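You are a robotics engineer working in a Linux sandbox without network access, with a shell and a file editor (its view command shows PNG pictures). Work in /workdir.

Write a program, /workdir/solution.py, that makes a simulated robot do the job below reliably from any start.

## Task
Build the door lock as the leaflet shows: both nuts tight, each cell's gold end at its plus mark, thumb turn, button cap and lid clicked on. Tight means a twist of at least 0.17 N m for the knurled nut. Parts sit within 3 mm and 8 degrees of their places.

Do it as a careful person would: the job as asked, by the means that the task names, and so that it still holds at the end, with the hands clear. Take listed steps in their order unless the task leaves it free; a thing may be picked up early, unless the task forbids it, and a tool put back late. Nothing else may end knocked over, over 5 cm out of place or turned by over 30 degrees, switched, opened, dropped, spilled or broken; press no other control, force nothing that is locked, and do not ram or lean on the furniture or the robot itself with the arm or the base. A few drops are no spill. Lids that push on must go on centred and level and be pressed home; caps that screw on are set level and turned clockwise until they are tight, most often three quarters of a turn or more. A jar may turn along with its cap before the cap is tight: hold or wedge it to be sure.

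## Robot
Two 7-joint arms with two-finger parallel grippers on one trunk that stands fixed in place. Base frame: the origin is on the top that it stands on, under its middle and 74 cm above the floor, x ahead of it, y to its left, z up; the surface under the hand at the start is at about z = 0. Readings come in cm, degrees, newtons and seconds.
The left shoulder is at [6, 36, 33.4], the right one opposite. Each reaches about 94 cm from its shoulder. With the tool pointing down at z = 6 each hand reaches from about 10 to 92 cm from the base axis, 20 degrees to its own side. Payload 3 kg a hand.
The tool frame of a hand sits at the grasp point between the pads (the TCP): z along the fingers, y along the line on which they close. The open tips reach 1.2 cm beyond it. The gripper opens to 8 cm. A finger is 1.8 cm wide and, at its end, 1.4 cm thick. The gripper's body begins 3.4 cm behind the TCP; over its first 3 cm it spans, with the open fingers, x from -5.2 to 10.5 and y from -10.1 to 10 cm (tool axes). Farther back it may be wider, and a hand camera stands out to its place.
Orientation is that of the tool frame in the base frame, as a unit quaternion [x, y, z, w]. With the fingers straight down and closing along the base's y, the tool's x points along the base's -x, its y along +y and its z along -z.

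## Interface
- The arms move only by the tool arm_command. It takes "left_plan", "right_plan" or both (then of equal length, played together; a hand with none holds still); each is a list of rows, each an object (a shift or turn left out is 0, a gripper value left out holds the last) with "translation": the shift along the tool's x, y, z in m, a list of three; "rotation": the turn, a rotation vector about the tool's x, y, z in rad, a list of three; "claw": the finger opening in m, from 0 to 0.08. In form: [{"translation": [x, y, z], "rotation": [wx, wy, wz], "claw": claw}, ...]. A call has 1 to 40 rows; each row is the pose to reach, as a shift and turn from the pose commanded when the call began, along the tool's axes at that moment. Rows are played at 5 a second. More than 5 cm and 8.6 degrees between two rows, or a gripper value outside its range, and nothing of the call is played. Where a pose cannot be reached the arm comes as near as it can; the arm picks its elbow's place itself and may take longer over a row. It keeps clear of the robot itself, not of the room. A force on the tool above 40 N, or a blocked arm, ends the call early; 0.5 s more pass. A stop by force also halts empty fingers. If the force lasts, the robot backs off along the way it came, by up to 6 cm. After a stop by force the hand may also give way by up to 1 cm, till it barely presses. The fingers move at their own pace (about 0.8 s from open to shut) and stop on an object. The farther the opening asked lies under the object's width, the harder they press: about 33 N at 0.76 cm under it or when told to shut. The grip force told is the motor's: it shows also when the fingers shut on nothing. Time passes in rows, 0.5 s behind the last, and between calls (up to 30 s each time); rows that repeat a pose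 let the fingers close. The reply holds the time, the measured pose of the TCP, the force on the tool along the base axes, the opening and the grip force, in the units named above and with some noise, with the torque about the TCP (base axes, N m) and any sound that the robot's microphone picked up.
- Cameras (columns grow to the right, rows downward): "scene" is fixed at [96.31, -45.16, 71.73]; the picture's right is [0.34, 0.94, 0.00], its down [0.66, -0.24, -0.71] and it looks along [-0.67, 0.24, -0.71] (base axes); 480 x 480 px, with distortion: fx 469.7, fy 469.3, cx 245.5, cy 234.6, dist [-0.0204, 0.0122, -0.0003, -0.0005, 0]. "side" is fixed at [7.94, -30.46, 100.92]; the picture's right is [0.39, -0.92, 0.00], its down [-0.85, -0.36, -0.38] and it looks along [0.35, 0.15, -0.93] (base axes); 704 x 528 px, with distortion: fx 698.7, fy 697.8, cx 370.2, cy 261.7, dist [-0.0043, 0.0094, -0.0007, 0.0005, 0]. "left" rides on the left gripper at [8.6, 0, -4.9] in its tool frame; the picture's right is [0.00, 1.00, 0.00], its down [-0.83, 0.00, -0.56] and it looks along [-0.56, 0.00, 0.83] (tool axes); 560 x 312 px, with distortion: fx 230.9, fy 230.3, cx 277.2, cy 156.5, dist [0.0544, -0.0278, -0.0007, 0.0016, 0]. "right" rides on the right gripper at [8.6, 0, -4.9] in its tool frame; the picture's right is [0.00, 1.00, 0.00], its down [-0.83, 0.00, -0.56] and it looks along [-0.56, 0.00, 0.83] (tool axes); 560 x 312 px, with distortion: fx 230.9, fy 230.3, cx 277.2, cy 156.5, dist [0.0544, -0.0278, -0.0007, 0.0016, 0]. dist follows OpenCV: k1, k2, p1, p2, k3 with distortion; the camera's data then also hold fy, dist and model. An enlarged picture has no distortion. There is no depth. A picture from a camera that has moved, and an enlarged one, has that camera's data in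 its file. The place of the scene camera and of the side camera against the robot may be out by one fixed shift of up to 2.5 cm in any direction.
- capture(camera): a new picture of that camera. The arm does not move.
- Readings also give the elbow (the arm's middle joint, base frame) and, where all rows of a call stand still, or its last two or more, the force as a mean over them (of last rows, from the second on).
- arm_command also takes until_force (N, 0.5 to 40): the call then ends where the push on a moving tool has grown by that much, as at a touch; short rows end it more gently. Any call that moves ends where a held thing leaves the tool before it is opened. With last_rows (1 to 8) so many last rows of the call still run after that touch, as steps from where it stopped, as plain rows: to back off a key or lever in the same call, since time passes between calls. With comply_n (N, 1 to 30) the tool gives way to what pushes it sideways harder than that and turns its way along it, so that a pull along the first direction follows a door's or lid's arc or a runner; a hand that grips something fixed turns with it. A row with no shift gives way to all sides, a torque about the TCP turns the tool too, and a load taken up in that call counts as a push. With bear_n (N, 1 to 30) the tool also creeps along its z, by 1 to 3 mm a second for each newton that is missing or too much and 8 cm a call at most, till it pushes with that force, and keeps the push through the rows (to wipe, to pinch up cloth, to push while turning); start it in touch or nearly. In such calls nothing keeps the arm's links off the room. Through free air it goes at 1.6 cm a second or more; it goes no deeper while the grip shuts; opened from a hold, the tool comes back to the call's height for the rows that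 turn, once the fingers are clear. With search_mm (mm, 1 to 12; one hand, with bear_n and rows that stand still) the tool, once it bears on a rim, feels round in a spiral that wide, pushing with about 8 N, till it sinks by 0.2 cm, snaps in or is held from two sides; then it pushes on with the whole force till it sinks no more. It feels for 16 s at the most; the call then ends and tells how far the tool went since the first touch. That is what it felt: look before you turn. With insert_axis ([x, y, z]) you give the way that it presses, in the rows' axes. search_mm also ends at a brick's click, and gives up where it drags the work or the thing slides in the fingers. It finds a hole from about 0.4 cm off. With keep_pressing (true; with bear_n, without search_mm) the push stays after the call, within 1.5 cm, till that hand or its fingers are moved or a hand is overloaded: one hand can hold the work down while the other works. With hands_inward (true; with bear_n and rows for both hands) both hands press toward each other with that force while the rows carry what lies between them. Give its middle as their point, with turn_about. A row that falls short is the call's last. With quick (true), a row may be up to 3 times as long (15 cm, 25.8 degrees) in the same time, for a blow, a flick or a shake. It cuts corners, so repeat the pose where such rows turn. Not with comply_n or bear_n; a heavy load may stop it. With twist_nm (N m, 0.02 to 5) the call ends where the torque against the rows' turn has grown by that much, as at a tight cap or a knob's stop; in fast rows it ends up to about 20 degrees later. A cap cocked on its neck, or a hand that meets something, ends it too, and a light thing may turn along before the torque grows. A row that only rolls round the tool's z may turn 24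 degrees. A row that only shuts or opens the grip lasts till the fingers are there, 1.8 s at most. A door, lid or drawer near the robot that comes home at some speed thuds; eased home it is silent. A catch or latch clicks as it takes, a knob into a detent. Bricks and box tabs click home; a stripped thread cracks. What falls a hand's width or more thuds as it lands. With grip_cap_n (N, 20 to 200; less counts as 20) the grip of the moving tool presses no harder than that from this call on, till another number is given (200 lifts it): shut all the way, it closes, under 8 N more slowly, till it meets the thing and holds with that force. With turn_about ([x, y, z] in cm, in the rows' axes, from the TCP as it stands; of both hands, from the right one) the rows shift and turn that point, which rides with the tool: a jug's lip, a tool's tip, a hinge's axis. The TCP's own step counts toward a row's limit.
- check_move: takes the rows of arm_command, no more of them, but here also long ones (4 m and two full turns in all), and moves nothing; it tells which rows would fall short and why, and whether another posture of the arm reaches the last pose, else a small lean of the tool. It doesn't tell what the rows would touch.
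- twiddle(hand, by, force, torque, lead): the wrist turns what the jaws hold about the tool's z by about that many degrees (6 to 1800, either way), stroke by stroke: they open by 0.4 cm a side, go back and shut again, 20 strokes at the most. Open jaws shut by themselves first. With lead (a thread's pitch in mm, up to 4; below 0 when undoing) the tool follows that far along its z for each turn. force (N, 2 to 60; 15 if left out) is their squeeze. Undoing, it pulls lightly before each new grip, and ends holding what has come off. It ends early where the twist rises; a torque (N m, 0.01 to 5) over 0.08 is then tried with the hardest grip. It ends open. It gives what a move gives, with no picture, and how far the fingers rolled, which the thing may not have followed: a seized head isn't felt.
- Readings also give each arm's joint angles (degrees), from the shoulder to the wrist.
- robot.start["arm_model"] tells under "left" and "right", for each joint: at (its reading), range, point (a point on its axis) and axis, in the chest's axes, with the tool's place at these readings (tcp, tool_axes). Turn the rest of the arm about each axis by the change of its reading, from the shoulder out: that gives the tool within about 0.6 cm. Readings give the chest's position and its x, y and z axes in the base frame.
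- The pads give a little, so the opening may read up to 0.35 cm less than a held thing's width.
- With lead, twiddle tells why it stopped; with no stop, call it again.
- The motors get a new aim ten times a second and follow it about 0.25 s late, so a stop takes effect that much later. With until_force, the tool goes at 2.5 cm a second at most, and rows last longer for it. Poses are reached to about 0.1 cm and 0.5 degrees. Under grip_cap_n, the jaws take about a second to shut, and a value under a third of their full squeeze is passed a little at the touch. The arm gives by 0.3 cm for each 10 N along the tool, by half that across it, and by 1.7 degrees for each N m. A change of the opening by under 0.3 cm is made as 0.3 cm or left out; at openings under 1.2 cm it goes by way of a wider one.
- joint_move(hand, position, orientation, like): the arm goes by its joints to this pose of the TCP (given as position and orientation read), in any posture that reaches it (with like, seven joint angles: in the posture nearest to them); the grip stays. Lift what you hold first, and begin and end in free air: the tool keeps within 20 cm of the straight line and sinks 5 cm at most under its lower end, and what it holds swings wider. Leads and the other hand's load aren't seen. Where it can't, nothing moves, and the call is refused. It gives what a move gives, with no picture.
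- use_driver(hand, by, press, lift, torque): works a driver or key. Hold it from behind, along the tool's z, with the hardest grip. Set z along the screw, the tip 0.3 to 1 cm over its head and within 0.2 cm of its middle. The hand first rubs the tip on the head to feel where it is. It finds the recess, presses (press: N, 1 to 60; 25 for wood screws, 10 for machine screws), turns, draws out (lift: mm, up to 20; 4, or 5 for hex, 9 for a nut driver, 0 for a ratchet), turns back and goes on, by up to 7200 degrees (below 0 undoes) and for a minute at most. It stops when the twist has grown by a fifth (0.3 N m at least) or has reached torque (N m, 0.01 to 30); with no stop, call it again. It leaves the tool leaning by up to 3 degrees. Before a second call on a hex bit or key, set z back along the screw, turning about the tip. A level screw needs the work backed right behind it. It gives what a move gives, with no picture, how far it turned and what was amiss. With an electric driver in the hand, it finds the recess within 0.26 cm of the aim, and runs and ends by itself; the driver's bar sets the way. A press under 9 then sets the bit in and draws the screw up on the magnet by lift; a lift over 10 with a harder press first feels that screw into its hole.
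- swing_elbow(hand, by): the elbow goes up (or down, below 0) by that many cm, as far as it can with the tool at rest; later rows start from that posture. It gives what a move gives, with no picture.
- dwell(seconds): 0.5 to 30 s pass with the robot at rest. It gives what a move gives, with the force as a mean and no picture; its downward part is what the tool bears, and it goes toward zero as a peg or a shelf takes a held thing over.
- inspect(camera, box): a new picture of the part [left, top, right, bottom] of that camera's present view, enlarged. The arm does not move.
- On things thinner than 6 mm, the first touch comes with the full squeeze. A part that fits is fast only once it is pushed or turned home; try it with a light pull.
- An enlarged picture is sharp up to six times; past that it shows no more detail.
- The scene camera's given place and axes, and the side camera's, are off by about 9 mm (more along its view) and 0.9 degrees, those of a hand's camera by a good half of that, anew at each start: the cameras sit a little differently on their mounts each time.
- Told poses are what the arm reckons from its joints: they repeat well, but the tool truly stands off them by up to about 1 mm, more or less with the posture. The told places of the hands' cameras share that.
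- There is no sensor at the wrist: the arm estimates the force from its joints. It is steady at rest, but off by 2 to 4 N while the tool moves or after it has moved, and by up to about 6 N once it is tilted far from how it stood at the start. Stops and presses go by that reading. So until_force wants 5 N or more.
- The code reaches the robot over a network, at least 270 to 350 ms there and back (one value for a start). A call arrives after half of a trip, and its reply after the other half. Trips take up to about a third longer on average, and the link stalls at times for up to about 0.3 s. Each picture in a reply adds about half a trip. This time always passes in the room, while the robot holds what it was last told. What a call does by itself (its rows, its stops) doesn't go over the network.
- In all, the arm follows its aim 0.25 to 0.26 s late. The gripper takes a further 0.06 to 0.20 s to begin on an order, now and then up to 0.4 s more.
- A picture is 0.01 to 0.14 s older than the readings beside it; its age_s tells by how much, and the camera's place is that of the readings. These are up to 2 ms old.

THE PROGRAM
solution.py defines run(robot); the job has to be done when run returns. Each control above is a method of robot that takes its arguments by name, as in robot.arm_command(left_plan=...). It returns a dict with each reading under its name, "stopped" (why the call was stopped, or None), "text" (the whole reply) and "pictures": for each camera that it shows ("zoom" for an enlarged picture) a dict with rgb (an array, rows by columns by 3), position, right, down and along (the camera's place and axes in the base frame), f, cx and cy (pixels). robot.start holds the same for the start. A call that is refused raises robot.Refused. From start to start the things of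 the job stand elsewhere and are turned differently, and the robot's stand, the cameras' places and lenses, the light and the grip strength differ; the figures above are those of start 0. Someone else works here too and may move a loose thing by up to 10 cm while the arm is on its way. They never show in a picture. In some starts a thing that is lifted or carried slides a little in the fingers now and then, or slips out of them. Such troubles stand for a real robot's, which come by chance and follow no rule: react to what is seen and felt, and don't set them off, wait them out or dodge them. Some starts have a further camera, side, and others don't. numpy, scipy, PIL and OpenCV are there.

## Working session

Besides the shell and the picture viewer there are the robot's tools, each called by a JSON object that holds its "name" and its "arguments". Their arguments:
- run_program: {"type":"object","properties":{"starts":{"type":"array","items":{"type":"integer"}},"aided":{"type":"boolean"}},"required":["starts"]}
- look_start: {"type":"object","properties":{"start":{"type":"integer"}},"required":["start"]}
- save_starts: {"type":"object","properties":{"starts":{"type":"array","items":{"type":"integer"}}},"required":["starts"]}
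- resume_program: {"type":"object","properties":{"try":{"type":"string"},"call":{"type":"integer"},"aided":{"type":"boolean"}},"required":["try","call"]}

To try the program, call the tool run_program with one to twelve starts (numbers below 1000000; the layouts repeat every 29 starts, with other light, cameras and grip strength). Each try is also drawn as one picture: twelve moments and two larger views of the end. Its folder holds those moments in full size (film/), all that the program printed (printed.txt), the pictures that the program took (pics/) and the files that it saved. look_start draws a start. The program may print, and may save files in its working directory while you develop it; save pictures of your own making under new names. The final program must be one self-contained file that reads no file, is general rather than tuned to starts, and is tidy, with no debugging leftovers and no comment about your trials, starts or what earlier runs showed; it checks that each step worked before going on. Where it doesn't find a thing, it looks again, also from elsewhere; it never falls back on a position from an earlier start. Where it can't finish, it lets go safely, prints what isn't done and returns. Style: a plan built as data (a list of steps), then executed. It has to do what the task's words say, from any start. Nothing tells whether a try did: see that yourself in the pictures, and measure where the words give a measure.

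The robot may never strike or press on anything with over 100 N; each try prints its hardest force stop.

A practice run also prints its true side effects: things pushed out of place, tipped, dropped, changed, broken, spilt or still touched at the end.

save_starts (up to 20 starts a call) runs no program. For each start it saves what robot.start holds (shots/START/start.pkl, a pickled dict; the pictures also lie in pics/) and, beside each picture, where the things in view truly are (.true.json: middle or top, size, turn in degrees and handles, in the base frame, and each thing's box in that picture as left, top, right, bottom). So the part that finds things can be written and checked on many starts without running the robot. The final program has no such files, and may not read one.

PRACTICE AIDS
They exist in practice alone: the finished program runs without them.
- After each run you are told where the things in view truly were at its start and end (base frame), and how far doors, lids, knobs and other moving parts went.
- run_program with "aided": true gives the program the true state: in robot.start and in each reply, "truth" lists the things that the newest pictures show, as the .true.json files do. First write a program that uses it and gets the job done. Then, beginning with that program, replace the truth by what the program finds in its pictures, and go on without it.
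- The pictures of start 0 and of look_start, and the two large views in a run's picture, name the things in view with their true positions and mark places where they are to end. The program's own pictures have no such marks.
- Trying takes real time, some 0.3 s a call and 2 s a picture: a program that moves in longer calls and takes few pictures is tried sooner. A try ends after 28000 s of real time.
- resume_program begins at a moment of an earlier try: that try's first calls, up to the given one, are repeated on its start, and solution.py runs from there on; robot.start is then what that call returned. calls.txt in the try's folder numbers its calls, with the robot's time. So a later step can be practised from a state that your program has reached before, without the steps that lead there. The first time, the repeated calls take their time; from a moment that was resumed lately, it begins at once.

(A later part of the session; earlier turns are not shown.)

```bash
cd /workdir && cat src/d_shapes.py src/f_bench.py src/i_steps.py
```

```text
# ---------------------------------------------------------------- the lock and its parts
# A part's frame lies on its underside. The base's frame lies on the table, x toward the bolt, y toward the leaflet.

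DECK = 1.6
SLOTS = (-9.0, -7.2, -5.4, -3.6)
STUDS = ((-0.7, 0.5), (9.3, 4.0))
SPINDLE, POST, RING, BOLT_PIN, CRADLE = (4.2, 1.0), (7.1, 1.7), (6.8, 4.25), (6.4, -2.4), (1.0, 3.2)
STEM = (-3.5, -3.6)
ALONG, ACROSS = (0, 180), (90, 270)


def underside(mark):
    return mark.moved(turn(x=180))


def blurred(solid):
    return Solid(solid.points, solid.colour, solid.facing, sharp=False)


def slab(x, y, z, colour, side=None):
    """A box whose top face shows as a face of its own."""
    return [block(x, y, z, colour if side is None else side), patch(x, y, z[1], colour)]


def peg(x, y, z, r, colour, bevel=0.0, side=None):
    return [rod(x, y, z, r, colour if side is None else side, bevel), disc(x, y, z[1], r - bevel, colour)]


def roller(axis, span, z, r, colour):
    """A cylinder that lies along x (axis 0) or y (axis 1) at height z."""
    return rod(0, 0, span, r, colour).moved(shift(z=z) @ (turn(x=-90) if axis else turn(y=90)))


def base_shape():
    solids = [block((-13.12, 13.61), (-7.37, 7.37), (0, 1.26), 'grey', 0.1)]
    solids += slab((-10.7, 10.72), (-5.91, 5.91), (1.26, DECK), 'steel', '')
    solids += [rod(x, y, (1.26, 1.31), 0.36, '') for x in (-12.19, 12.62) for y in (-6.4, 6.4)]
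    solids += [patch((-10.02, -2.55), (-2.55, 2.55), DECK, 'black')]
    solids += [block((x - 0.15, x + 0.15), (-2.55, 2.55), (DECK, 2.26), 'black') for x in np.arange(-9.9, -2, 1.8)]
    for side in (-1, 1):
        section = ((2.95, DECK), (2.95, 2.58), (2.55, DECK), (2.55, 2.32))
        solids.append(Solid([(x, side * y, z) for x in (-10.02, -2.55) for y, z in section], 'black'))
        solids.append(block((9.0, 9.94), sorted(BOLT_PIN[1] + side * np.array([1.05, 1.35])), (DECK, 2.16), ''))
        end = CRADLE[0] + side * np.array([1.75, 1.45, 0.8])
        solids.append(block(sorted(end[:2]), (1.95, 4.45), (DECK, 1.96), 'black'))
        solids += [block(sorted(end[1:]), y, (DECK, 1.96), 'black') for y in ((1.95, 2.25), (4.15, 4.45))]
        x = 1.3 + side * 1.9
        solids += [rod(x, -4.4, (DECK, 2.17), 0.4, 'gold'), rod(x, -4.4, (2.17, 2.87), 0.176, 'gold', 0.05)]
    solids += [rod(*RING, (DECK, 1.99), 1.05, 'black'), disc(*RING, 1.99, 0.75, '')]
    solids += [block((-0.3, 2.9), (-2.2, -1.7), (DECK, 2.15), 'black')]
    solids += peg(*BOLT_PIN, (DECK, 2.68), 0.3, '', 0.1)
    for at, collar, step, r, top in [(STUDS[0], 0.42, 4.63, 0.295, 5.88), (STUDS[1], 0.42, 4.63, 0.295, 5.88),
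                                     (SPINDLE, 0.6, 2.19, 0.295, 6.68), (POST, 0.5, 2.18, 0.245, 3.89)]:
        solids += [rod(*at, (DECK, step), collar, '')] + peg(*at, (step, top), r, '', 0.1)
    return solids


def plus_mark(slot, end):
    """Points on the gold plate that marks the plus end of a slot, if it is at this end."""
    return [(slot + x, y * end, DECK) for x in (-0.38, 0.38) for y in (1.28, 2.12)]


def gear_shape(root, hub, bore, colour):
    return ([blurred(rod(0, 0, (0, 0.55), root + 0.13, colour)), disc(0, 0, 0.6, root, colour)]
            + peg(0, 0, (0.6, 1.6), hub, colour) + [disc(0, 0, 1.6, bore, '')]
            + [underside(disc(0, 0, 0, root, colour)), underside(disc(0, 0, 0, bore, ''))])


def finger_marks(opening):
    """The sides of both fingers that face the camera, in the tool frame."""
    return [Solid([(0.87, side * (opening / 2 + y), z) for y in span for z in (-0.545, 1.115)], colour, (1, 0, 0))
            for side in (-1, 1) for span, colour in (((0.0, 0.936), 'black'), ((0.936, 1.433), 'white'))]


def hand_boxes(opening, closing_to=None):
    """Boxes (low and high corner, tool frame) round fingers, body and camera."""
    inner = (opening if closing_to is None else closing_to) / 2
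    boxes = [((-3.2, -10.3, -13), (3.2, 10.3, -3.4)), ((-5.3, -3, -13), (-3.2, 3, -5.2)),
             ((6.3, -2.3, -9), (11, 2.3, -3.6))]
    for x, thick, z in ((0.9, 1.44, (-0.55, TIP)), (1.07, 1.9, (-1.6, -0.55)), (1.07, 2.65, (-3.4, -1.6))):
        boxes += [((-x, inner, z[0]), (x, opening / 2 + thick, z[1])), ((-x, -opening / 2 - thick, z[0]), (x, -inner, z[1]))]
    return np.array(boxes, float)


def finger_solids(opening):
    return [block(*box.T, '') for box in hand_boxes(opening)[3:]]


@dataclass(eq=False)
class Grip:
    """Where the pads meet a part, how far the tips go past that, the width there, and the turns of the hand that suit.

    Not every grip leaves room for fitting the part.
    """
    centre: tuple
    depth: float
    width: float
    yaws: tuple = ALONG
    fits: bool = False


@dataclass(eq=False)
class Kind:
    """A kind of part. It is the same when turned by `period`, and has about the same colours when moved by `doubts`.

    `falls` are the turns in which it may come to rest after a fall. Each makes a Kind of its own: the same `part`,
    moved by `rest`.
    """
    name: str
    solids: list
    period: float = 360
    grips: tuple = ()
    doubts: tuple = (np.eye(4),)
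    falls: tuple = ()
    part: 'Kind' = None
    rest: np.ndarray = None

    def __post_init__(self):
        if self.part is None:
            self.part, self.rest = self, np.eye(4)

    @cached_property
    def lies(self):
        """The part upright and in each way that it may lie after a fall."""
        return [self, *map(self.fallen, self.falls)]

    def fallen(self, fall):
        rest = shift(*-apply(fall, self.middle)[:2], -(self.points @ fall[2, :3]).min()) @ fall
        solids = placed(self.solids, rest)
        for solid in solids:
            solid.sharp |= fall is not OVER
        grips = []
        for grip in self.grips:
            ways = [(rest @ pose(yaw=yaw + more))[:3, 1] for yaw in grip.yaws for more in range(0, 360, max(self.period, 90))]
            yaws = {round(np.degrees(np.arctan2(-x, y))) % 360 for x, y, z in ways if abs(z) < 0.4}
            grips.append(Grip(apply(rest, grip.centre), grip.depth, grip.width, tuple(sorted(yaws))))
        period = self.period if fall is OVER else 360
        return Kind(self.name, solids, period, tuple(grip for grip in grips if grip.yaws),
                    tuple(turn(z=yaw) for yaw in range(0, period, 30)), part=self, rest=rest)

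    @cached_property
    def points(self):
        return np.vstack([s.points for s in self.solids])

    @cached_property
    def radius(self):
        return norm(self.points[:, :2]).max()

    @cached_property
    def height(self):
        return self.points[:, 2].max()

    @cached_property
    def middle(self):
        """About where the weight is."""
        return self.skin.mean(0)

    @cached_property
    def lift(self):
        """The height of the hand at which the part clears the lock."""
        return 11 + self.height + self.radius / 7

    @cached_property
    def skin(self):
        """Points all over the surface."""
        return np.vstack([s.skin(0.25 + self.radius / 40) for s in self.solids if s.facing is None])


ROUND = 15
EITHER_WAY = (np.eye(4), turn(z=180))
SIDE, OVER = turn(x=90), turn(x=180)
BASE = Kind('base', base_shape())
CELL = Kind('cell', [roller(1, (-2.5, 0.9), 0.7, 0.7, 'teal'), roller(1, (0.9, 2.36), 0.7, 0.7, 'gold'),
                     roller(1, (2.36, 2.5), 0.7, 0.22, '')],
            360, (Grip((0, 0, 0.75), 0.35, 5.0, fits=True), Grip((0, 0, 0.75), 0.25, 1.4, ACROSS),
                  *(Grip((0, y, 0.7), 0.48, 1.4, ACROSS) for y in (0, 1.4, -1.4))), EITHER_WAY, (SIDE,))
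BUZZER = Kind('buzzer', [*peg(0, 0, (0, 1.3), 0.69, 'dark'), disc(0, 0, 1.3, 0.14, ''), underside(disc(0, 0, 0, 0.69, 'dark'))],
              ROUND, (Grip((0, 0, 1.02), 0.32, 1.4, fits=True), *(Grip((0, 0, z), 0.55, 1.4) for z in (0.75, 0.4))),
              falls=(SIDE, OVER))
BOLT = Kind('bolt', slab((-3.17, 1.86), (-1, 1), (0, 1.2), 'steel')
            + [block((1.86, 3.2), (-0.98, 0.98), (0, 1.3), 'gold', 0.2), disc(-2.14, 0, 1.2, 0.38, ''),
               underside(disc(-2.14, 0, 0, 0.38, ''))],
            360, (Grip((-0.65, 0, 0.7), 0.4, 2.0, fits=True), Grip((-0.5, 0, 0.9), 0.3, 2.0, fits=True),
                  Grip((0, 0, 0.95), 0.3, 6.4, ACROSS, True), Grip((-2, 0, 1.0), 0.3, 2.0, fits=True), Grip((1.5, 0, 0.7), 0.4, 2.0)),
            EITHER_WAY, (SIDE, turn(y=90), turn(y=-90)))
BOARD = Kind('board', slab((-2.49, 2.49), (-1.79, 1.79), (0, 0.17), 'board')
             + [block((-0.95, 0.95), (-0.9, 0.5), (0.17, 1.6), 'blue', 0.08),
                block((1.55, 2.24), (0.2, 1.4), (0.17, 0.67), 'white'),
                block((-2.15, -1.25), (0.35, 1.25), (0.17, 0.33), 'black')]
             + [mark for x in (-1.9, 1.9) for mark in (disc(x, -1.18, 0.17, 0.26, ''), underside(disc(x, 1.18, 0, 0.26, '')))],
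             360, (Grip((0, -0.2, 1.1), 0.55, 1.4, fits=True), Grip((0, -0.2, 1.25), 0.4, 1.9, ACROSS),
                   Grip((0, 0, 0.1), 0.5, 3.6), Grip((0, 0, 0.1), 0.5, 5.0, ACROSS)),
             falls=(OVER, turn(x=-145), turn(x=123)))
MOTOR = Kind('motor', [block((-1.4, 1.4), (-0.89, 0.89), (0, 1.7), 'steel', 0.28), patch((-1.19, -0.6), (-0.6, 0.6), 1.71, 'red'),
                       roller(0, (1.4, 2.0), 0.88, 0.15, ''), roller(0, (2.0, 3.63), 0.88, 0.36, 'white')],
             360, (Grip((0.1, 0, 1.0), 0.4, 1.8, fits=True), Grip((1.1, 0, 0.88), 0.55, 5.0, ACROSS),
                   Grip((0, 0, 0.85), 0.55, 1.8)), falls=(SIDE, turn(x=-90), OVER, turn(y=-90)))
LARGE_GEAR = Kind('large gear', gear_shape(1.65, 0.85, 0.34, 'white'),
                  ROUND, (Grip((0, 0, 1.25), 0.47, 1.7, fits=True), Grip((0, 0, 0.35), 0.5, 3.1)),
                  falls=(SIDE, turn(x=124), OVER))
SMALL_GEAR = Kind('small gear', gear_shape(1.07, 0.65, 0.29, 'orange'),
                  ROUND, (Grip((0, 0, 1.25), 0.43, 1.3, fits=True), Grip((0, 0, 0.35), 0.5, 2.1)), falls=(turn(x=112), OVER))
COVER = Kind('cover', slab((-6.29, 6.29), (-5.79, 5.79), (0, 3.4), 'steel', '')
             + peg(-0.1, 1, (3.4, 4.5), 2.1, 'steel', side='') + [disc(-0.1, 1, 4.5, 0.38, '')]
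             + [disc(x - 4.3, y, 3.4, 0.4, '') for x, y in STUDS] + peg(*STEM, (3.4, 4.0), 0.4, '', 0.08),
             360, (Grip((-0.1, 1, 4.1), 0.52, 4.2, tuple(np.arange(22.5, 360, 45)), True),),
             tuple(turn(z=yaw) for yaw in range(0, 360, 90)))
NUT = Kind('nut', [blurred(rod(0, 0, (0, 0.37), 0.72, 'gold')), rod(0, 0, (0.35, 1.34), 1.215, 'gold'),
                   disc(0, 0, 1.4, 1.19, 'gold'), disc(0, 0, 1.4, 0.317, ''),
                   underside(disc(0, 0, -0.33, 1.19, 'gold')), underside(disc(0, 0, 0, 0.317, ''))],
           ROUND, (Grip((0, 0, 0.85), 0.45, 2.4, fits=True), Grip((0, 0, 0.6), 0.55, 2.4)), falls=(shift(z=-0.2) @ SIDE, OVER))
CAP = Kind('button cap', peg(0, 0, (0, 1.2), 0.945, 'red', 0.1)
           + [underside(disc(0, 0, 0, 0.945, 'red')), underside(disc(0, 0, 0, 0.44, ''))],
           ROUND, (Grip((0, 0, 0.7), 0.42, 1.9, fits=True), Grip((0, 0, 0.35), 0.55, 1.9)), falls=(turn(x=84), OVER))
TURN = Kind('thumb turn', [rod(0, 0, (0, 0.7), 1.49, 'black'), block((-1.69, 1.69), (-0.445, 0.445), (0.67, 2.2), 'black', 0.28),
                           underside(disc(0, 0, 0, 0.36, ''))],
            180, (Grip((0, 0, 1.55), 0.6, 0.9, fits=True), Grip((0, 0, 1.45), 0.45, 3.4, ACROSS), Grip((0, 0, 0.4), 0.5, 2.9)),
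            tuple(turn(z=a) for a in range(0, 180, 20)), (turn(x=122), turn(y=77), OVER))
LID = Kind('lid', [block((-4.1, 4.1), (-3.3, 3.3), (-0.1, 2.2), 'black', 0.22),
                   block((-1.77, 1.77), (-0.6, 0.6), (1.95, 3.2), 'grey', 0.28)],
           180, (Grip((0, 0, 2.8), 0.42, 1.2, fits=True), Grip((0, 0, 2.8), 0.42, 3.4, ACROSS), Grip((0, 0, 1.2), 0.5, 6.6)),
           falls=(SIDE, turn(y=90), turn(x=160), OVER))
RACK = Kind('rack', [block((-7.4, 7.4), (-1.49, 1.49), (0, 0.5), 'wood', 0.05)]
            + [block((x + side - 0.125, x + side + 0.125), (-1.49, 1.49), (0.5, 0.9), 'wood')
               for x in (-5.7, -1.9, 1.9, 5.7) for side in (-0.87, 0.87)],
            180, (), tuple(shift(x) for x in np.linspace(-3.8, 3.8, 9)))
LEAFLET = Kind('leaflet', placed([patch((-21, 21), (0, 30.2), 0, ''), patch((-21, 21), (0, 9), 0.01, 'paper', False)],
                                 turn(x=61.5)))
LEAFLET_STAND = Solid([(x, y, z) for x in (-21, 21) for y, z in ((0, 0), (14.4, 26.6), (20, 26.6), (20, 0))], '')
BEHIND_BASE = Solid([(x, y, z) for x in (-30, 30) for y, z in ((22, 0), (34, 28), (42, 28), (42, 0))], '')
PARTS = {CELL: 4, BUZZER: 1, BOLT: 1, BOARD: 1, MOTOR: 1, LARGE_GEAR: 1, SMALL_GEAR: 1, COVER: 1, NUT: 2, CAP: 1, TURN: 1, LID: 1}


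# ---------------------------------------------------------------- what lies where

@dataclass(eq=False)
class Thing:
    """A thing at its level pose. One that has `strayed` from where it first lay may lie in any way."""
    kind: Kind
    at: np.ndarray
    fitted: bool = False
    strayed: bool = False

    @property
    def fallen(self):
        return self.kind is not self.kind.part

    @property
    def solids(self):
        return placed(self.kind.solids, self.at)

    @property
    def points(self):
        return apply(self.at, self.kind.points)

    @property
    def xy(self):
        return self.at[:2, 3]

    def surround(self, margin):
        """Points that enclose all that the thing may take up, and a margin."""
        points = np.vstack([apply(self.at @ doubt, self.kind.points) for doubt in self.kind.doubts])
        return (points[:, None] + circle(0, 0, 0, margin, 4)).reshape(-1, 3)


class Bench:
    """The things on the table, as last seen, and the places from which things have gone."""

    def __init__(self, things=()):
        self.things, self.gaps = list(things), []

    def forget(self, thing):
        self.things.remove(thing)
        self.gaps.append(thing.xy)

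    def first(self, kind):
        return next((t for t in self.things if t.kind is kind), None)

    def loose(self, kind):
        return [t for t in self.things if t.kind.part is kind and not t.fitted]

    def lacks(self, kind):
        return PARTS.get(kind, 1) - sum(t.kind.part is kind for t in self.things)

    def has_room(self, thing):
        """Whether a thing could lie there without being inside another; a cell may lie on the rack."""
        top = apply(thing.at, np.vstack(list(probes(thing.kind)[0].values()))) * [1, 1, 0]
        others = [t for t in self.near(thing.xy, thing.kind.radius, [thing]) if {t.kind, thing.kind} != {CELL, RACK}]
        return not others or blocked(np.array([*thing.xy, 999]), top, [s for t in others for s in t.solids]).mean() < 0.2

    def ground(self, thing):
        """The height at which a loose thing lies: on the table, or a cell on the rack."""
        rack = self.first(RACK)
        on_rack = rack and thing.kind is CELL and np.all(np.abs(apply(inv(rack.at), thing.at[:3, 3])[:2]) < (7.4, 1.2))
        return 0.5 if on_rack else 0.0

    def near(self, xy, reach, without=()):
        return [t for t in self.things if t not in without and norm(t.xy - xy[:2]) < reach + t.kind.radius]

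    def solids(self, xy, reach, without=()):
        return [s for t in self.near(xy, reach, without) for s in t.solids]

    def skin(self, xy, reach, without=()):
        return np.vstack([np.zeros((0, 3))] + [apply(t.at, t.kind.skin) for t in self.near(xy, reach, without)
                                               if t.kind is not LEAFLET])


# ---------------------------------------------------------------- the leaflet's steps

@dataclass
class Step:
    """A part and its seat in the base's frame.

    The part meets its guides `entry` above the seat and is let go `stop` above it. `finish` is what makes it fast,
    and `spots` are the places along its y at which it is pressed, one after the other.
    """
    kind: Kind
    seat: np.ndarray
    entry: float
    finish: str = ''
    stop: float = 0.0
    spots: tuple = (0.0,)

    @property
    def slack(self):
        """How far short the part may stop and still be in its guides; a cell rests on its springs."""
        return 0.35 if self.finish == 'press' else min(0.3, 0.45 * (self.entry - self.stop))

    @property
    def sink(self):
        """How far the part goes down on a thread."""
        return self.stop if self.finish == 'screw' else 0.0


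COVER_SEAT = shift(4.3, 0, DECK)
COVER_TOP = DECK + 3.4


def leaflet_steps(plus_ends):
    """The plan, for a holder with its plus marks at these ends (1 or -1 along y).

    A cell is pressed down at its plus end first, so that the nub does not catch on the holder's wall.
    """
    return [*(Step(CELL, pose((x, 0, DECK), 90 - 90 * end), 1.0, 'press', 0.65, (2.9, -2.9)) for x, end in zip(SLOTS, plus_ends)),
            Step(BUZZER, shift(*RING, DECK), 0.4),
            Step(BOLT, shift(BOLT_PIN[0] + 2.14, BOLT_PIN[1], DECK), 1.05),
            Step(BOARD, shift(1.3, -3.22, 2.2), 0.75),
            Step(MOTOR, shift(*CRADLE, DECK), 0.4),
            Step(LARGE_GEAR, shift(*SPINDLE, 2.2), 4.55),
            Step(SMALL_GEAR, shift(*POST, 2.2), 1.75),
            Step(COVER, COVER_SEAT, 5.1),
            *(Step(NUT, shift(*stud, COVER_TOP), 0.9, 'screw', 0.6) for stud in STUDS),
            Step(CAP, COVER_SEAT @ shift(*STEM, 3.4), 0.65, 'click'),
            Step(TURN, shift(*SPINDLE, DECK + 4.6), 0.5, 'click'),
            Step(LID, shift(-6.3, 0, DECK), 3.4, 'click')]
```

```bash
cd /workdir && cat src/e_vision.py
```

```text
# ---------------------------------------------------------------- finding things by their colours
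# A colour is a range of brightness, red and blue (logs, against green), all taken against the table top's colour.
# The table top itself is greener in shadow and paler where it shines.

COLOURS = {
    'black': ((-9, -1.05), (-0.35, 0.3), (-0.3, 0.3)),
    'dark': ((-9, -0.3), (-0.35, 0.3), (-0.3, 0.3)),
    'grey': ((-0.9, 0.3), (0.0, 0.2), (0.1, 0.3)),
    'steel': ((-0.85, 0.9), (0.02, 0.22), (0.03, 0.26)),
    'white': ((-0.15, 0.9), (0.08, 0.24), (-0.02, 0.18)),
    'paper': ((-0.9, 0.9), (0.08, 0.26), (-0.05, 0.18)),
    'gold': ((-1.7, 0.8), (0.12, 0.48), (-1.6, -0.14)),
    'wood': ((-0.9, 0.5), (0.24, 0.55), (-0.5, -0.12)),
    'orange': ((-1.9, 0.5), (0.5, 1.5), (-2.2, -0.35)),
    'red': ((-1.4, 0.3), (0.5, 1.9), (-0.25, 0.2)),
    'teal': ((-1.4, 0.2), (-1.4, -0.3), (0.05, 0.35)),
    'blue': ((-1.8, 0.2), (-1.3, -0.1), (0.45, 1.2)),
    'board': ((-2.3, -0.15), (-1.7, -0.12), (-0.8, 0.0)),
}
TABLE_PALENESS = ((-1.5, -0.8, -0.3, 0, 0.35), (-0.1, -0.065, -0.035, 0, 0.07))


def shade(picture, colour):
    """How well each pixel has this colour, from 0 to 1."""
    if not picture.shades:
        logs = np.log(cv2.GaussianBlur(picture.rgb.astype(np.float32), (0, 0), 0.6) + 4)
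        few = logs[::3, ::3].reshape(-1, 3)
        green = few[:, 1] - (few[:, 0] + few[:, 2]) / 2
        top = few[(green > 0.07) & (green < 0.3) & (few[:, 1] > 4.2)]
        logs -= np.median(top, axis=0) if len(top) > 0.03 * len(few) else np.log([150, 172, 152])
        light, red, blue = logs.mean(2), logs[..., 0] - logs[..., 1], logs[..., 2] - logs[..., 1]
        glare = picture.shades['glare'] = ((picture.rgb[..., 0].astype(np.float32) - 228) / 12).clip(0, 1)
        picture.shades['tones'] = light, red, blue
        dark = np.clip(-light, 0, 1.5)
        pale = (red + blue) / 2 - np.interp(light, *TABLE_PALENESS)
        picture.shades['table'] = np.min([(0.07 - pale) / 0.03, (pale + 0.09 + 0.08 * dark) / 0.04, (light + 1.4) / 0.4,
                                          (0.12 + 0.06 * dark - np.abs(red - blue + 0.015)) / 0.04, (0.48 - light) / 0.1,
                                          1 - glare], axis=0).clip(0, 1)
    if colour not in picture.shades:
        tones, table = picture.shades['tones'], picture.shades['table']
        beyond = [np.maximum(lo - value, value - hi) / soft
                  for value, (lo, hi), soft in zip(tones, COLOURS[colour], (0.3, 0.06, 0.06))]
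        own = (1 - np.max(beyond, axis=0)).clip(0, 1)
        if colour == 'black':
            own = np.maximum(own, 0.65 * shade(picture, 'dark'))
        else:
            own = np.maximum(own, 0.25) * (1 - 0.9 * table)
        if colour in ('gold', 'steel', 'white'):
            warm = colour == 'gold' and tones[1] - tones[2] > 0.14
            own = np.maximum(own, picture.shades['glare'] * (0.6 + 0.25 * warm))
        picture.shades[colour] = own
    return picture.shades[colour]


@cache
def probes(kind):
    """Points by colour on what shows of a kind from above, places that ring it, and the points of its rim next to them."""
    cell = kind.radius / 50
    corner = kind.points.min(0)[:2] - 22 * cell
    size = ((np.ptp(kind.points, axis=0)[1::-1]) / cell).astype(int) + 45
    grid = np.stack(np.meshgrid(*map(np.arange, size[::-1])), -1) * cell + corner
    which, top = np.zeros(size, np.uint8), np.zeros(size)
    for k, solid in enumerate(kind.solids):
        up = solid.planes if solid.facing is None else np.array([np.r_[solid.facing, -solid.facing @ solid.points[0]]])
        up = up[up[:, 2] > 0.05]
        rim = cv2.convexHull(((solid.points[:, :2] - corner) / cell * 16).astype(np.int32))
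        height = np.min(-(grid @ up[:, :2].T + up[:, 3]) / up[:, 2], axis=-1, initial=99)
        shows = (cv2.fillConvexPoly(0 * which, rim, 1, shift=4) > 0) & (height > top - 0.02) & (height < 99)
        which[shows], top[shows] = k + 1, height[shows]
    surface = np.dstack([grid, top])

    def spread(mask, count):
        cells = np.argwhere(mask)
        chosen, gap = [0], norm(cells - cells[0])
        while len(chosen) < min(count, len(cells)):
            chosen.append(gap.argmax())
            gap = np.minimum(gap, norm(cells - cells[chosen[-1]]))
        return tuple(cells[chosen].T)

    inner = {}
    for colour in sorted({s.colour for s in kind.solids} - {''}):
        mask = np.isin(which, [k + 1 for k, s in enumerate(kind.solids) if s.colour == colour])
        depth = ndimage.distance_transform_edt(mask) * cell
        if depth.max() > 0.15:
            count = int(np.clip(np.sqrt(mask.sum()) / 2.5, 4, 30))
            inner[colour] = surface[spread(depth >= min(0.15 + kind.radius / 30, 0.6 * depth.max()), count)]
    away, nearest = ndimage.distance_transform_edt(which == 0, return_indices=True)
    ring = spread(np.abs(away - min(0.25 / cell + 2, 20)) < 1, 24)
    return inner, grid[ring], surface[tuple(nearest)][ring]


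def match(picture, kind, places, z=0.0):
    """How well the picture shows this kind standing at each place (x, y, yaw), from 0 to 1."""
    view = inv(picture.at).astype(np.float32)
    c, s = (f(np.radians(places[:, 2:])).astype(np.float32) for f in (np.cos, np.sin))
    x, y = places[:, :1].astype(np.float32), places[:, 1:2].astype(np.float32)

    def turned(p):
        p = p.astype(np.float32)
        return c * p[:, 0] - s * p[:, 1], s * p[:, 0] + c * p[:, 1]

    def seen(image, p, height):
        dx, dy = turned(p)
        world = np.stack([x + dx, y + dy, 0 * dx + z + height], -1, dtype=np.float32)
        uv = picture.pixels(world @ view[:3, :3].T + view[:3, 3]).astype(np.float32)
        return np.vstack([cv2.remap(image, part, None, cv2.INTER_LINEAR)
                          for part in np.array_split(uv, 1 + len(uv) // 30000)]).mean(1)

    inner, ring, rim = probes(kind)
    fresh = 1 - 0.6 * picture.known * (z < 1 and kind is not CELL)
    shares = [seen(shade(picture, colour) * fresh, p, p[:, 2]) for colour, p in inner.items()]
    weights = np.sqrt([len(p) for p in inner.values()])
    inside = np.exp(np.average(np.log(np.array(shares) * 0.9 + 0.1), axis=0, weights=weights))
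    if z > 1:
        return inside
    dx, dy = turned(ring - rim[:, :2])
    behind = dx * (picture.at[0, 3] - x) + dy * (picture.at[1, 3] - y) < 0
    around = seen(np.maximum(shade(picture, 'table'), 0.9 * picture.known), ring, rim[:, 2] * behind)
    return inside * (0.15 + 0.85 * around ** 2)


def spot(picture, kind, middle, reach, count=1, yaws=None, z=0.0, usable=None):
    """The best matches (score, pose) of a kind that stands at height z within reach of a point."""
    step = max(0.25, kind.radius / 9)
    line = np.arange(-reach, reach + step / 2, step)
    grid = np.stack(np.meshgrid(line, line), -1).reshape(-1, 2) + np.asarray(middle)[:2]
    inner = probes(kind)[0]
    colour = min(inner, key=lambda name: (name in ('white', 'steel', 'grey', 'paper', 'gold'), -len(inner[name])))
    key = inner[colour][norm(inner[colour] - inner[colour].mean(0)).argmin()]
    local = apply(inv(picture.at), np.c_[grid, np.full(len(grid), z + key[2])])
    uv = picture.pixels(local)
    ahead = picture.inside(uv) & (local[:, 2] > 3)
    seeds = grid[ahead][shade(picture, colour)[tuple(np.rint(uv[ahead, ::-1]).astype(int).T)] > 0.55]
    if usable:
        seeds = seeds[usable(np.c_[seeds, np.full(len(seeds), z + key[2])])]
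    seeds = seeds[::1 + len(seeds) // 2500]
    places = np.vstack([np.c_[seeds - pose(yaw=yaw)[:2, :2] @ key[:2], np.full(len(seeds), yaw)]
                        for yaw in (np.arange(0, kind.period, ROUND) if yaws is None else yaws)])
    found = []
    scores = match(picture, kind, places, z) if len(places) else np.zeros(0)
    while len(found) < count + 1 and len(scores) and scores.max() > 0.2:
        best = places[scores.argmax()]
        scores[norm(places[:, :2] - best[:2]) < min(kind.radius, 1.2 + kind.radius / 4)] = 0
        for scale in (1, 0.5, 0.25):
            near = best + scale * np.array(list(itertools.product(
                step * np.arange(-2, 3) / 2, step * np.arange(-2, 3) / 2, [0] if kind.period == ROUND else [-8, -4, 0, 4, 8])))
            value = match(picture, kind, near, z)
            best = np.average(near, axis=0, weights=np.exp((value - value.max()) / 0.01))
        found.append((float(value.max()), pose((*best[:2], z), best[2])))
    return sorted(found, key=lambda item: -item[0])


# ---------------------------------------------------------------- fitting a shape to the edges in pictures

def outline(picture, solids, T, hiding):
    """Points on the edges that should show, and the edges' normals in the picture."""
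    view = inv(picture.at) @ T
    eye = inv(view)[:3, 3]
    points, normals = [np.zeros((0, 3))], [np.zeros((0, 2))]
    for solid in solids:
        local = apply(view, solid.points)
        toward = eye - solid.points[0]
        if not solid.sharp or local[:, 2].min() < 0.5 or solid.facing is not None and toward @ solid.facing < 0.15 * norm(toward):
            continue
        flat = local[:, :2] / local[:, 2:] * picture.focal
        first = cv2.convexHull(flat.astype(np.float32), returnPoints=False)[:, 0]
        second = np.roll(first, -1)
        run = flat[second] - flat[first]
        ends = np.r_[0, np.cumsum(norm(run))]
        at = np.arange(2, ends[-1], max(4, ends[-1] / 250))
        side = np.searchsorted(ends, at) - 1
        share = ((at - ends[side]) / norm(run[side]))[:, None]
        points.append(solid.points[first[side]] * (1 - share) + solid.points[second[side]] * share)
        normals.append(run[side, ::-1] * [1, -1] / norm(run[side])[:, None])
    points, normals = np.vstack(points), np.vstack(normals)
    local = apply(view, points)
    keep = picture.inside(picture.pixels(local), 4) & (norm(local[:, :2]) < 1.5 * local[:, 2])
    keep[keep] = ~blocked(eye, points[keep], solids)
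    keep[keep] = ~blocked(picture.at[:3, 3], apply(T, points[keep]), hiding)
    return points[keep], normals[keep]


def nearest_edges(picture, uv, normals, reach):
    """The offsets along the normals of the best edges within `reach` pixels, and their contrast."""
    pitch = max(0.5, reach.max() / 30)
    lag = max(1, round(1 / pitch))
    steps = np.arange(-int(reach.max() / pitch) - lag - 1, int(reach.max() / pitch) + lag + 2) * pitch
    along = normals[:, ::-1] * [-1, 1]
    profile = sum(sample(picture.light, (uv + k * along)[:, None] + steps[:, None] * normals[:, None]) for k in (-1, 0, 1)) / 3
    rise, contrast = (norm(p[:, 2 * lag:] - p[:, :-2 * lag]) for p in (profile, tone(profile)))
    steps = steps[lag:-lag]
    peaks = contrast[:, 1:-1] * (rise[:, 1:-1] >= rise[:, :-2]) * (rise[:, 1:-1] > rise[:, 2:])
    peaks *= np.abs(steps[1:-1]) <= reach[:, None]
    best = np.argmax(np.sqrt(peaks) * np.exp(-(steps[1:-1] / reach[:, None]) ** 2), axis=1)
    rows = np.arange(len(uv))
    before, top, after = (rise[rows, best + k] for k in range(3))
    between_steps = (0.5 * (before - after) / np.minimum(before - 2 * top + after, -1e-9)).clip(-0.5, 0.5)
    return steps[best + 1] + pitch * between_steps, peaks[rows, best]


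def fit(views, solids, guess, spread, reach=0.3, start=None):
    """The pose that lays a shape on the edges of the views (picture, solids in the way), and the share of edges found.

    `spread` tells how far the pose may be off the guess, along and about the shape's axes.
    """
    T = guess if start is None else start
    trust = 1 / np.square(np.array(spread, float))
    found = 0.0
    for span in np.geomspace(reach, 0.06, 3 + int(np.log2(reach / 0.06) * 1.5)):
        slopes, misses, weights, scales, hits = [], [], [], [], []
        for picture, hiding in views:
            points, normals = outline(picture, solids, T, hiding)
            if len(points) < 8:
                continue
            view = inv(picture.at) @ T
            local = apply(view, points)
            uv, size = picture.pixels(local), local[:, 2] / picture.focal[0]
            offset, contrast = nearest_edges(picture, uv, normals, np.maximum(span / size, 1.6))
            moves = [picture.pixels(apply(view @ twist(v), points)) - uv for v in 1e-3 * np.eye(6)]
            slopes.append(np.array([(m * normals).sum(1) * size / 1e-3 for m in moves]).T)
            misses.append(offset * size)
            scales.append(np.maximum(span / 3.5, 0.6 * size))
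            hits.append(contrast > 0.6)
            weights.append(hits[-1] * np.minimum(contrast / 2, 1) * min(1, 150 / len(points)) / (0.03 ** 2 + size ** 2 / 2))
        if not slopes:
            return T, 0.0
        J, miss, weight, scale, hit = (np.concatenate(a) for a in (slopes, misses, weights, scales, hits))
        step, off = np.zeros(6), untwist(inv(guess) @ T)
        for ease in (3, 2, 1.5, 1, 1, 1):
            w = weight / (1 + ((miss - J @ step) / (ease * scale)) ** 2) ** 2
            step = np.linalg.solve(J.T @ (J * w[:, None]) + np.diag(trust), J.T @ (w * miss) - trust * off)
        T = T @ twist(step)
        found = float(np.mean(hit & (np.abs(miss - J @ step) < scale + 0.02)))
    return T, found


def likeness(picture, kind, at):
    """How well the colours show this kind at about this pose."""
    near = np.array([*at[:2, 3], yaw_of(at)]) + 0.15 * np.array(list(itertools.product((-1, 0, 1), (-1, 0, 1), [0])))
    return match(picture, kind, near, at[2, 3]).max()


def marks_shown(picture, kind, at):
    """How many of the holes and dots that a kind turns to the camera stand out there, less those that do not."""
    count = 0
    for mark in placed([s for s in kind.solids if s.facing is not None and not s.colour], at):
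        middle = mark.points.mean(0)
        toward = picture.at[:3, 3] - middle
        if toward @ mark.facing > 0.4 * norm(toward):
            inner, outer = (np.median(sample(picture.light, picture.project(middle + scale * (mark.points - middle))[None]).sum(-1))
                            for scale in (0.5, 1.6))
            count += 1 if abs(np.log((inner + 0.003) / (outer + 0.003))) > 0.35 else -1
    return count


def identify(view, kinds, guess, known):
    """Which of the kinds the view shows at about the guess, and its level pose; None if it shows none of them.

    The kind and pose that account for the most edges win; the first kind, at the guess, has a start, and needs
    less proof if it is `known` to have lain there.
    """
    picture, found = view[0], []
    for kind in kinds:
        slack = 0.05 if kind.part is kind else 4
        best = 0
        for start in [guess] * (kind is kinds[0]) + [at for _, at in spot(picture, kind, guess[:3, 3], 1.5, z=guess[2, 3])]:
            for doubt in kind.doubts:
                at, edges = fit([view], kind.solids, start @ doubt, (0.8, 0.8, 0.03 + slack / 40, slack, slack, 8), 0.5)
                colours, count = likeness(picture, kind, at) + 0.2, len(outline(picture, kind.solids, at, view[1])[0])
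                best = max(best, edges * colours)
                LAST.append((kind, edges, edges * colours, at, count))
                expected = kind is kinds[0] and abs(wrap(yaw_of(at) - yaw_of(guess), kind.period)) < 30
                ease = 0.75 if known and expected and norm((at - guess)[:2, 3]) < 0.8 else 1
                if edges > 0.8 or (edges * colours > ease * (0.6 if kind.part in (BUZZER, TURN) else 0.38)
                                   and edges > (0.52 if kind.radius < 3 else 0.4)):
                    yaw = yaw_of(guess) + wrap(yaw_of(at) - yaw_of(guess), kind.period)
                    weight = count * (edges - 0.5 + 0.07 * expected) * colours * 1.5 ** np.sign(marks_shown(picture, kind, at))
                    found.append((weight, kind, pose((*at[:2, 3], guess[2, 3]), yaw)))
            if best > 0.75:
                break
    return max(found, key=lambda item: item[0])[1:] if found else None


LAST = []


# ---------------------------------------------------------------- how a hand's camera sits on its mount

def mount_by_fingers(picture, opening, mount=None):
    """The camera's offset from its told pose that lays the fingers on their edges in the picture."""
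    tool, marks = picture.tool, finger_marks(opening)
    if mount is None:
        offsets = np.stack(np.mgrid[-1.6:1.6:33j, -1.6:1.6:33j, -2.6:2.6:27j], -1).reshape(-1, 1, 3)
        picture.at, tones = tool @ MOUNT, tone(picture.light)
        points, normals = (a[::3] for a in outline(picture, marks, tool, []))
        uv = picture.pixels(apply(inv(MOUNT), points) - offsets)
        rise = norm(sample(tones, uv + 1.5 * normals) - sample(tones, uv - 1.5 * normals))
        pads, backs = (picture.pixels(apply(inv(MOUNT), np.vstack([(m.points + m.points.mean(0)) / 2 for m in marks[k::2]]))
                                      - offsets) for k in (0, 1))
        contrast = sample(tones[..., 1], backs).min(1) - sample(tones[..., 1], pads).max(1)
        mount = shift(*offsets[(np.minimum(rise, 4).mean(1) + np.minimum(contrast, 2) / 2).argmax(), 0])
    picture.at = tool @ MOUNT @ mount
    seen, found = fit([(picture, [])], marks, tool, (1, 1, 1, 0.01, 0.01, 2), 0.15)
    return inv(MOUNT) @ inv(seen) @ picture.at, found


def mount_by_base(picture, base):
    """The camera's offset with its tilt and height set right, given the pose in which it sees the base."""
    fingers = shift(*apply(picture.tool, [0.9, 0, 0.3]))
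    level = pose(yaw=yaw_of(base)) @ inv(base)
    level[:3, 3] = 0
    right = fingers @ level @ inv(fingers)
    sight = (fingers - picture.at)[:3, 3]
    return inv(picture.tool @ MOUNT) @ shift(*-sight / sight[2] * (right @ base)[2, 3]) @ right @ picture.at
```

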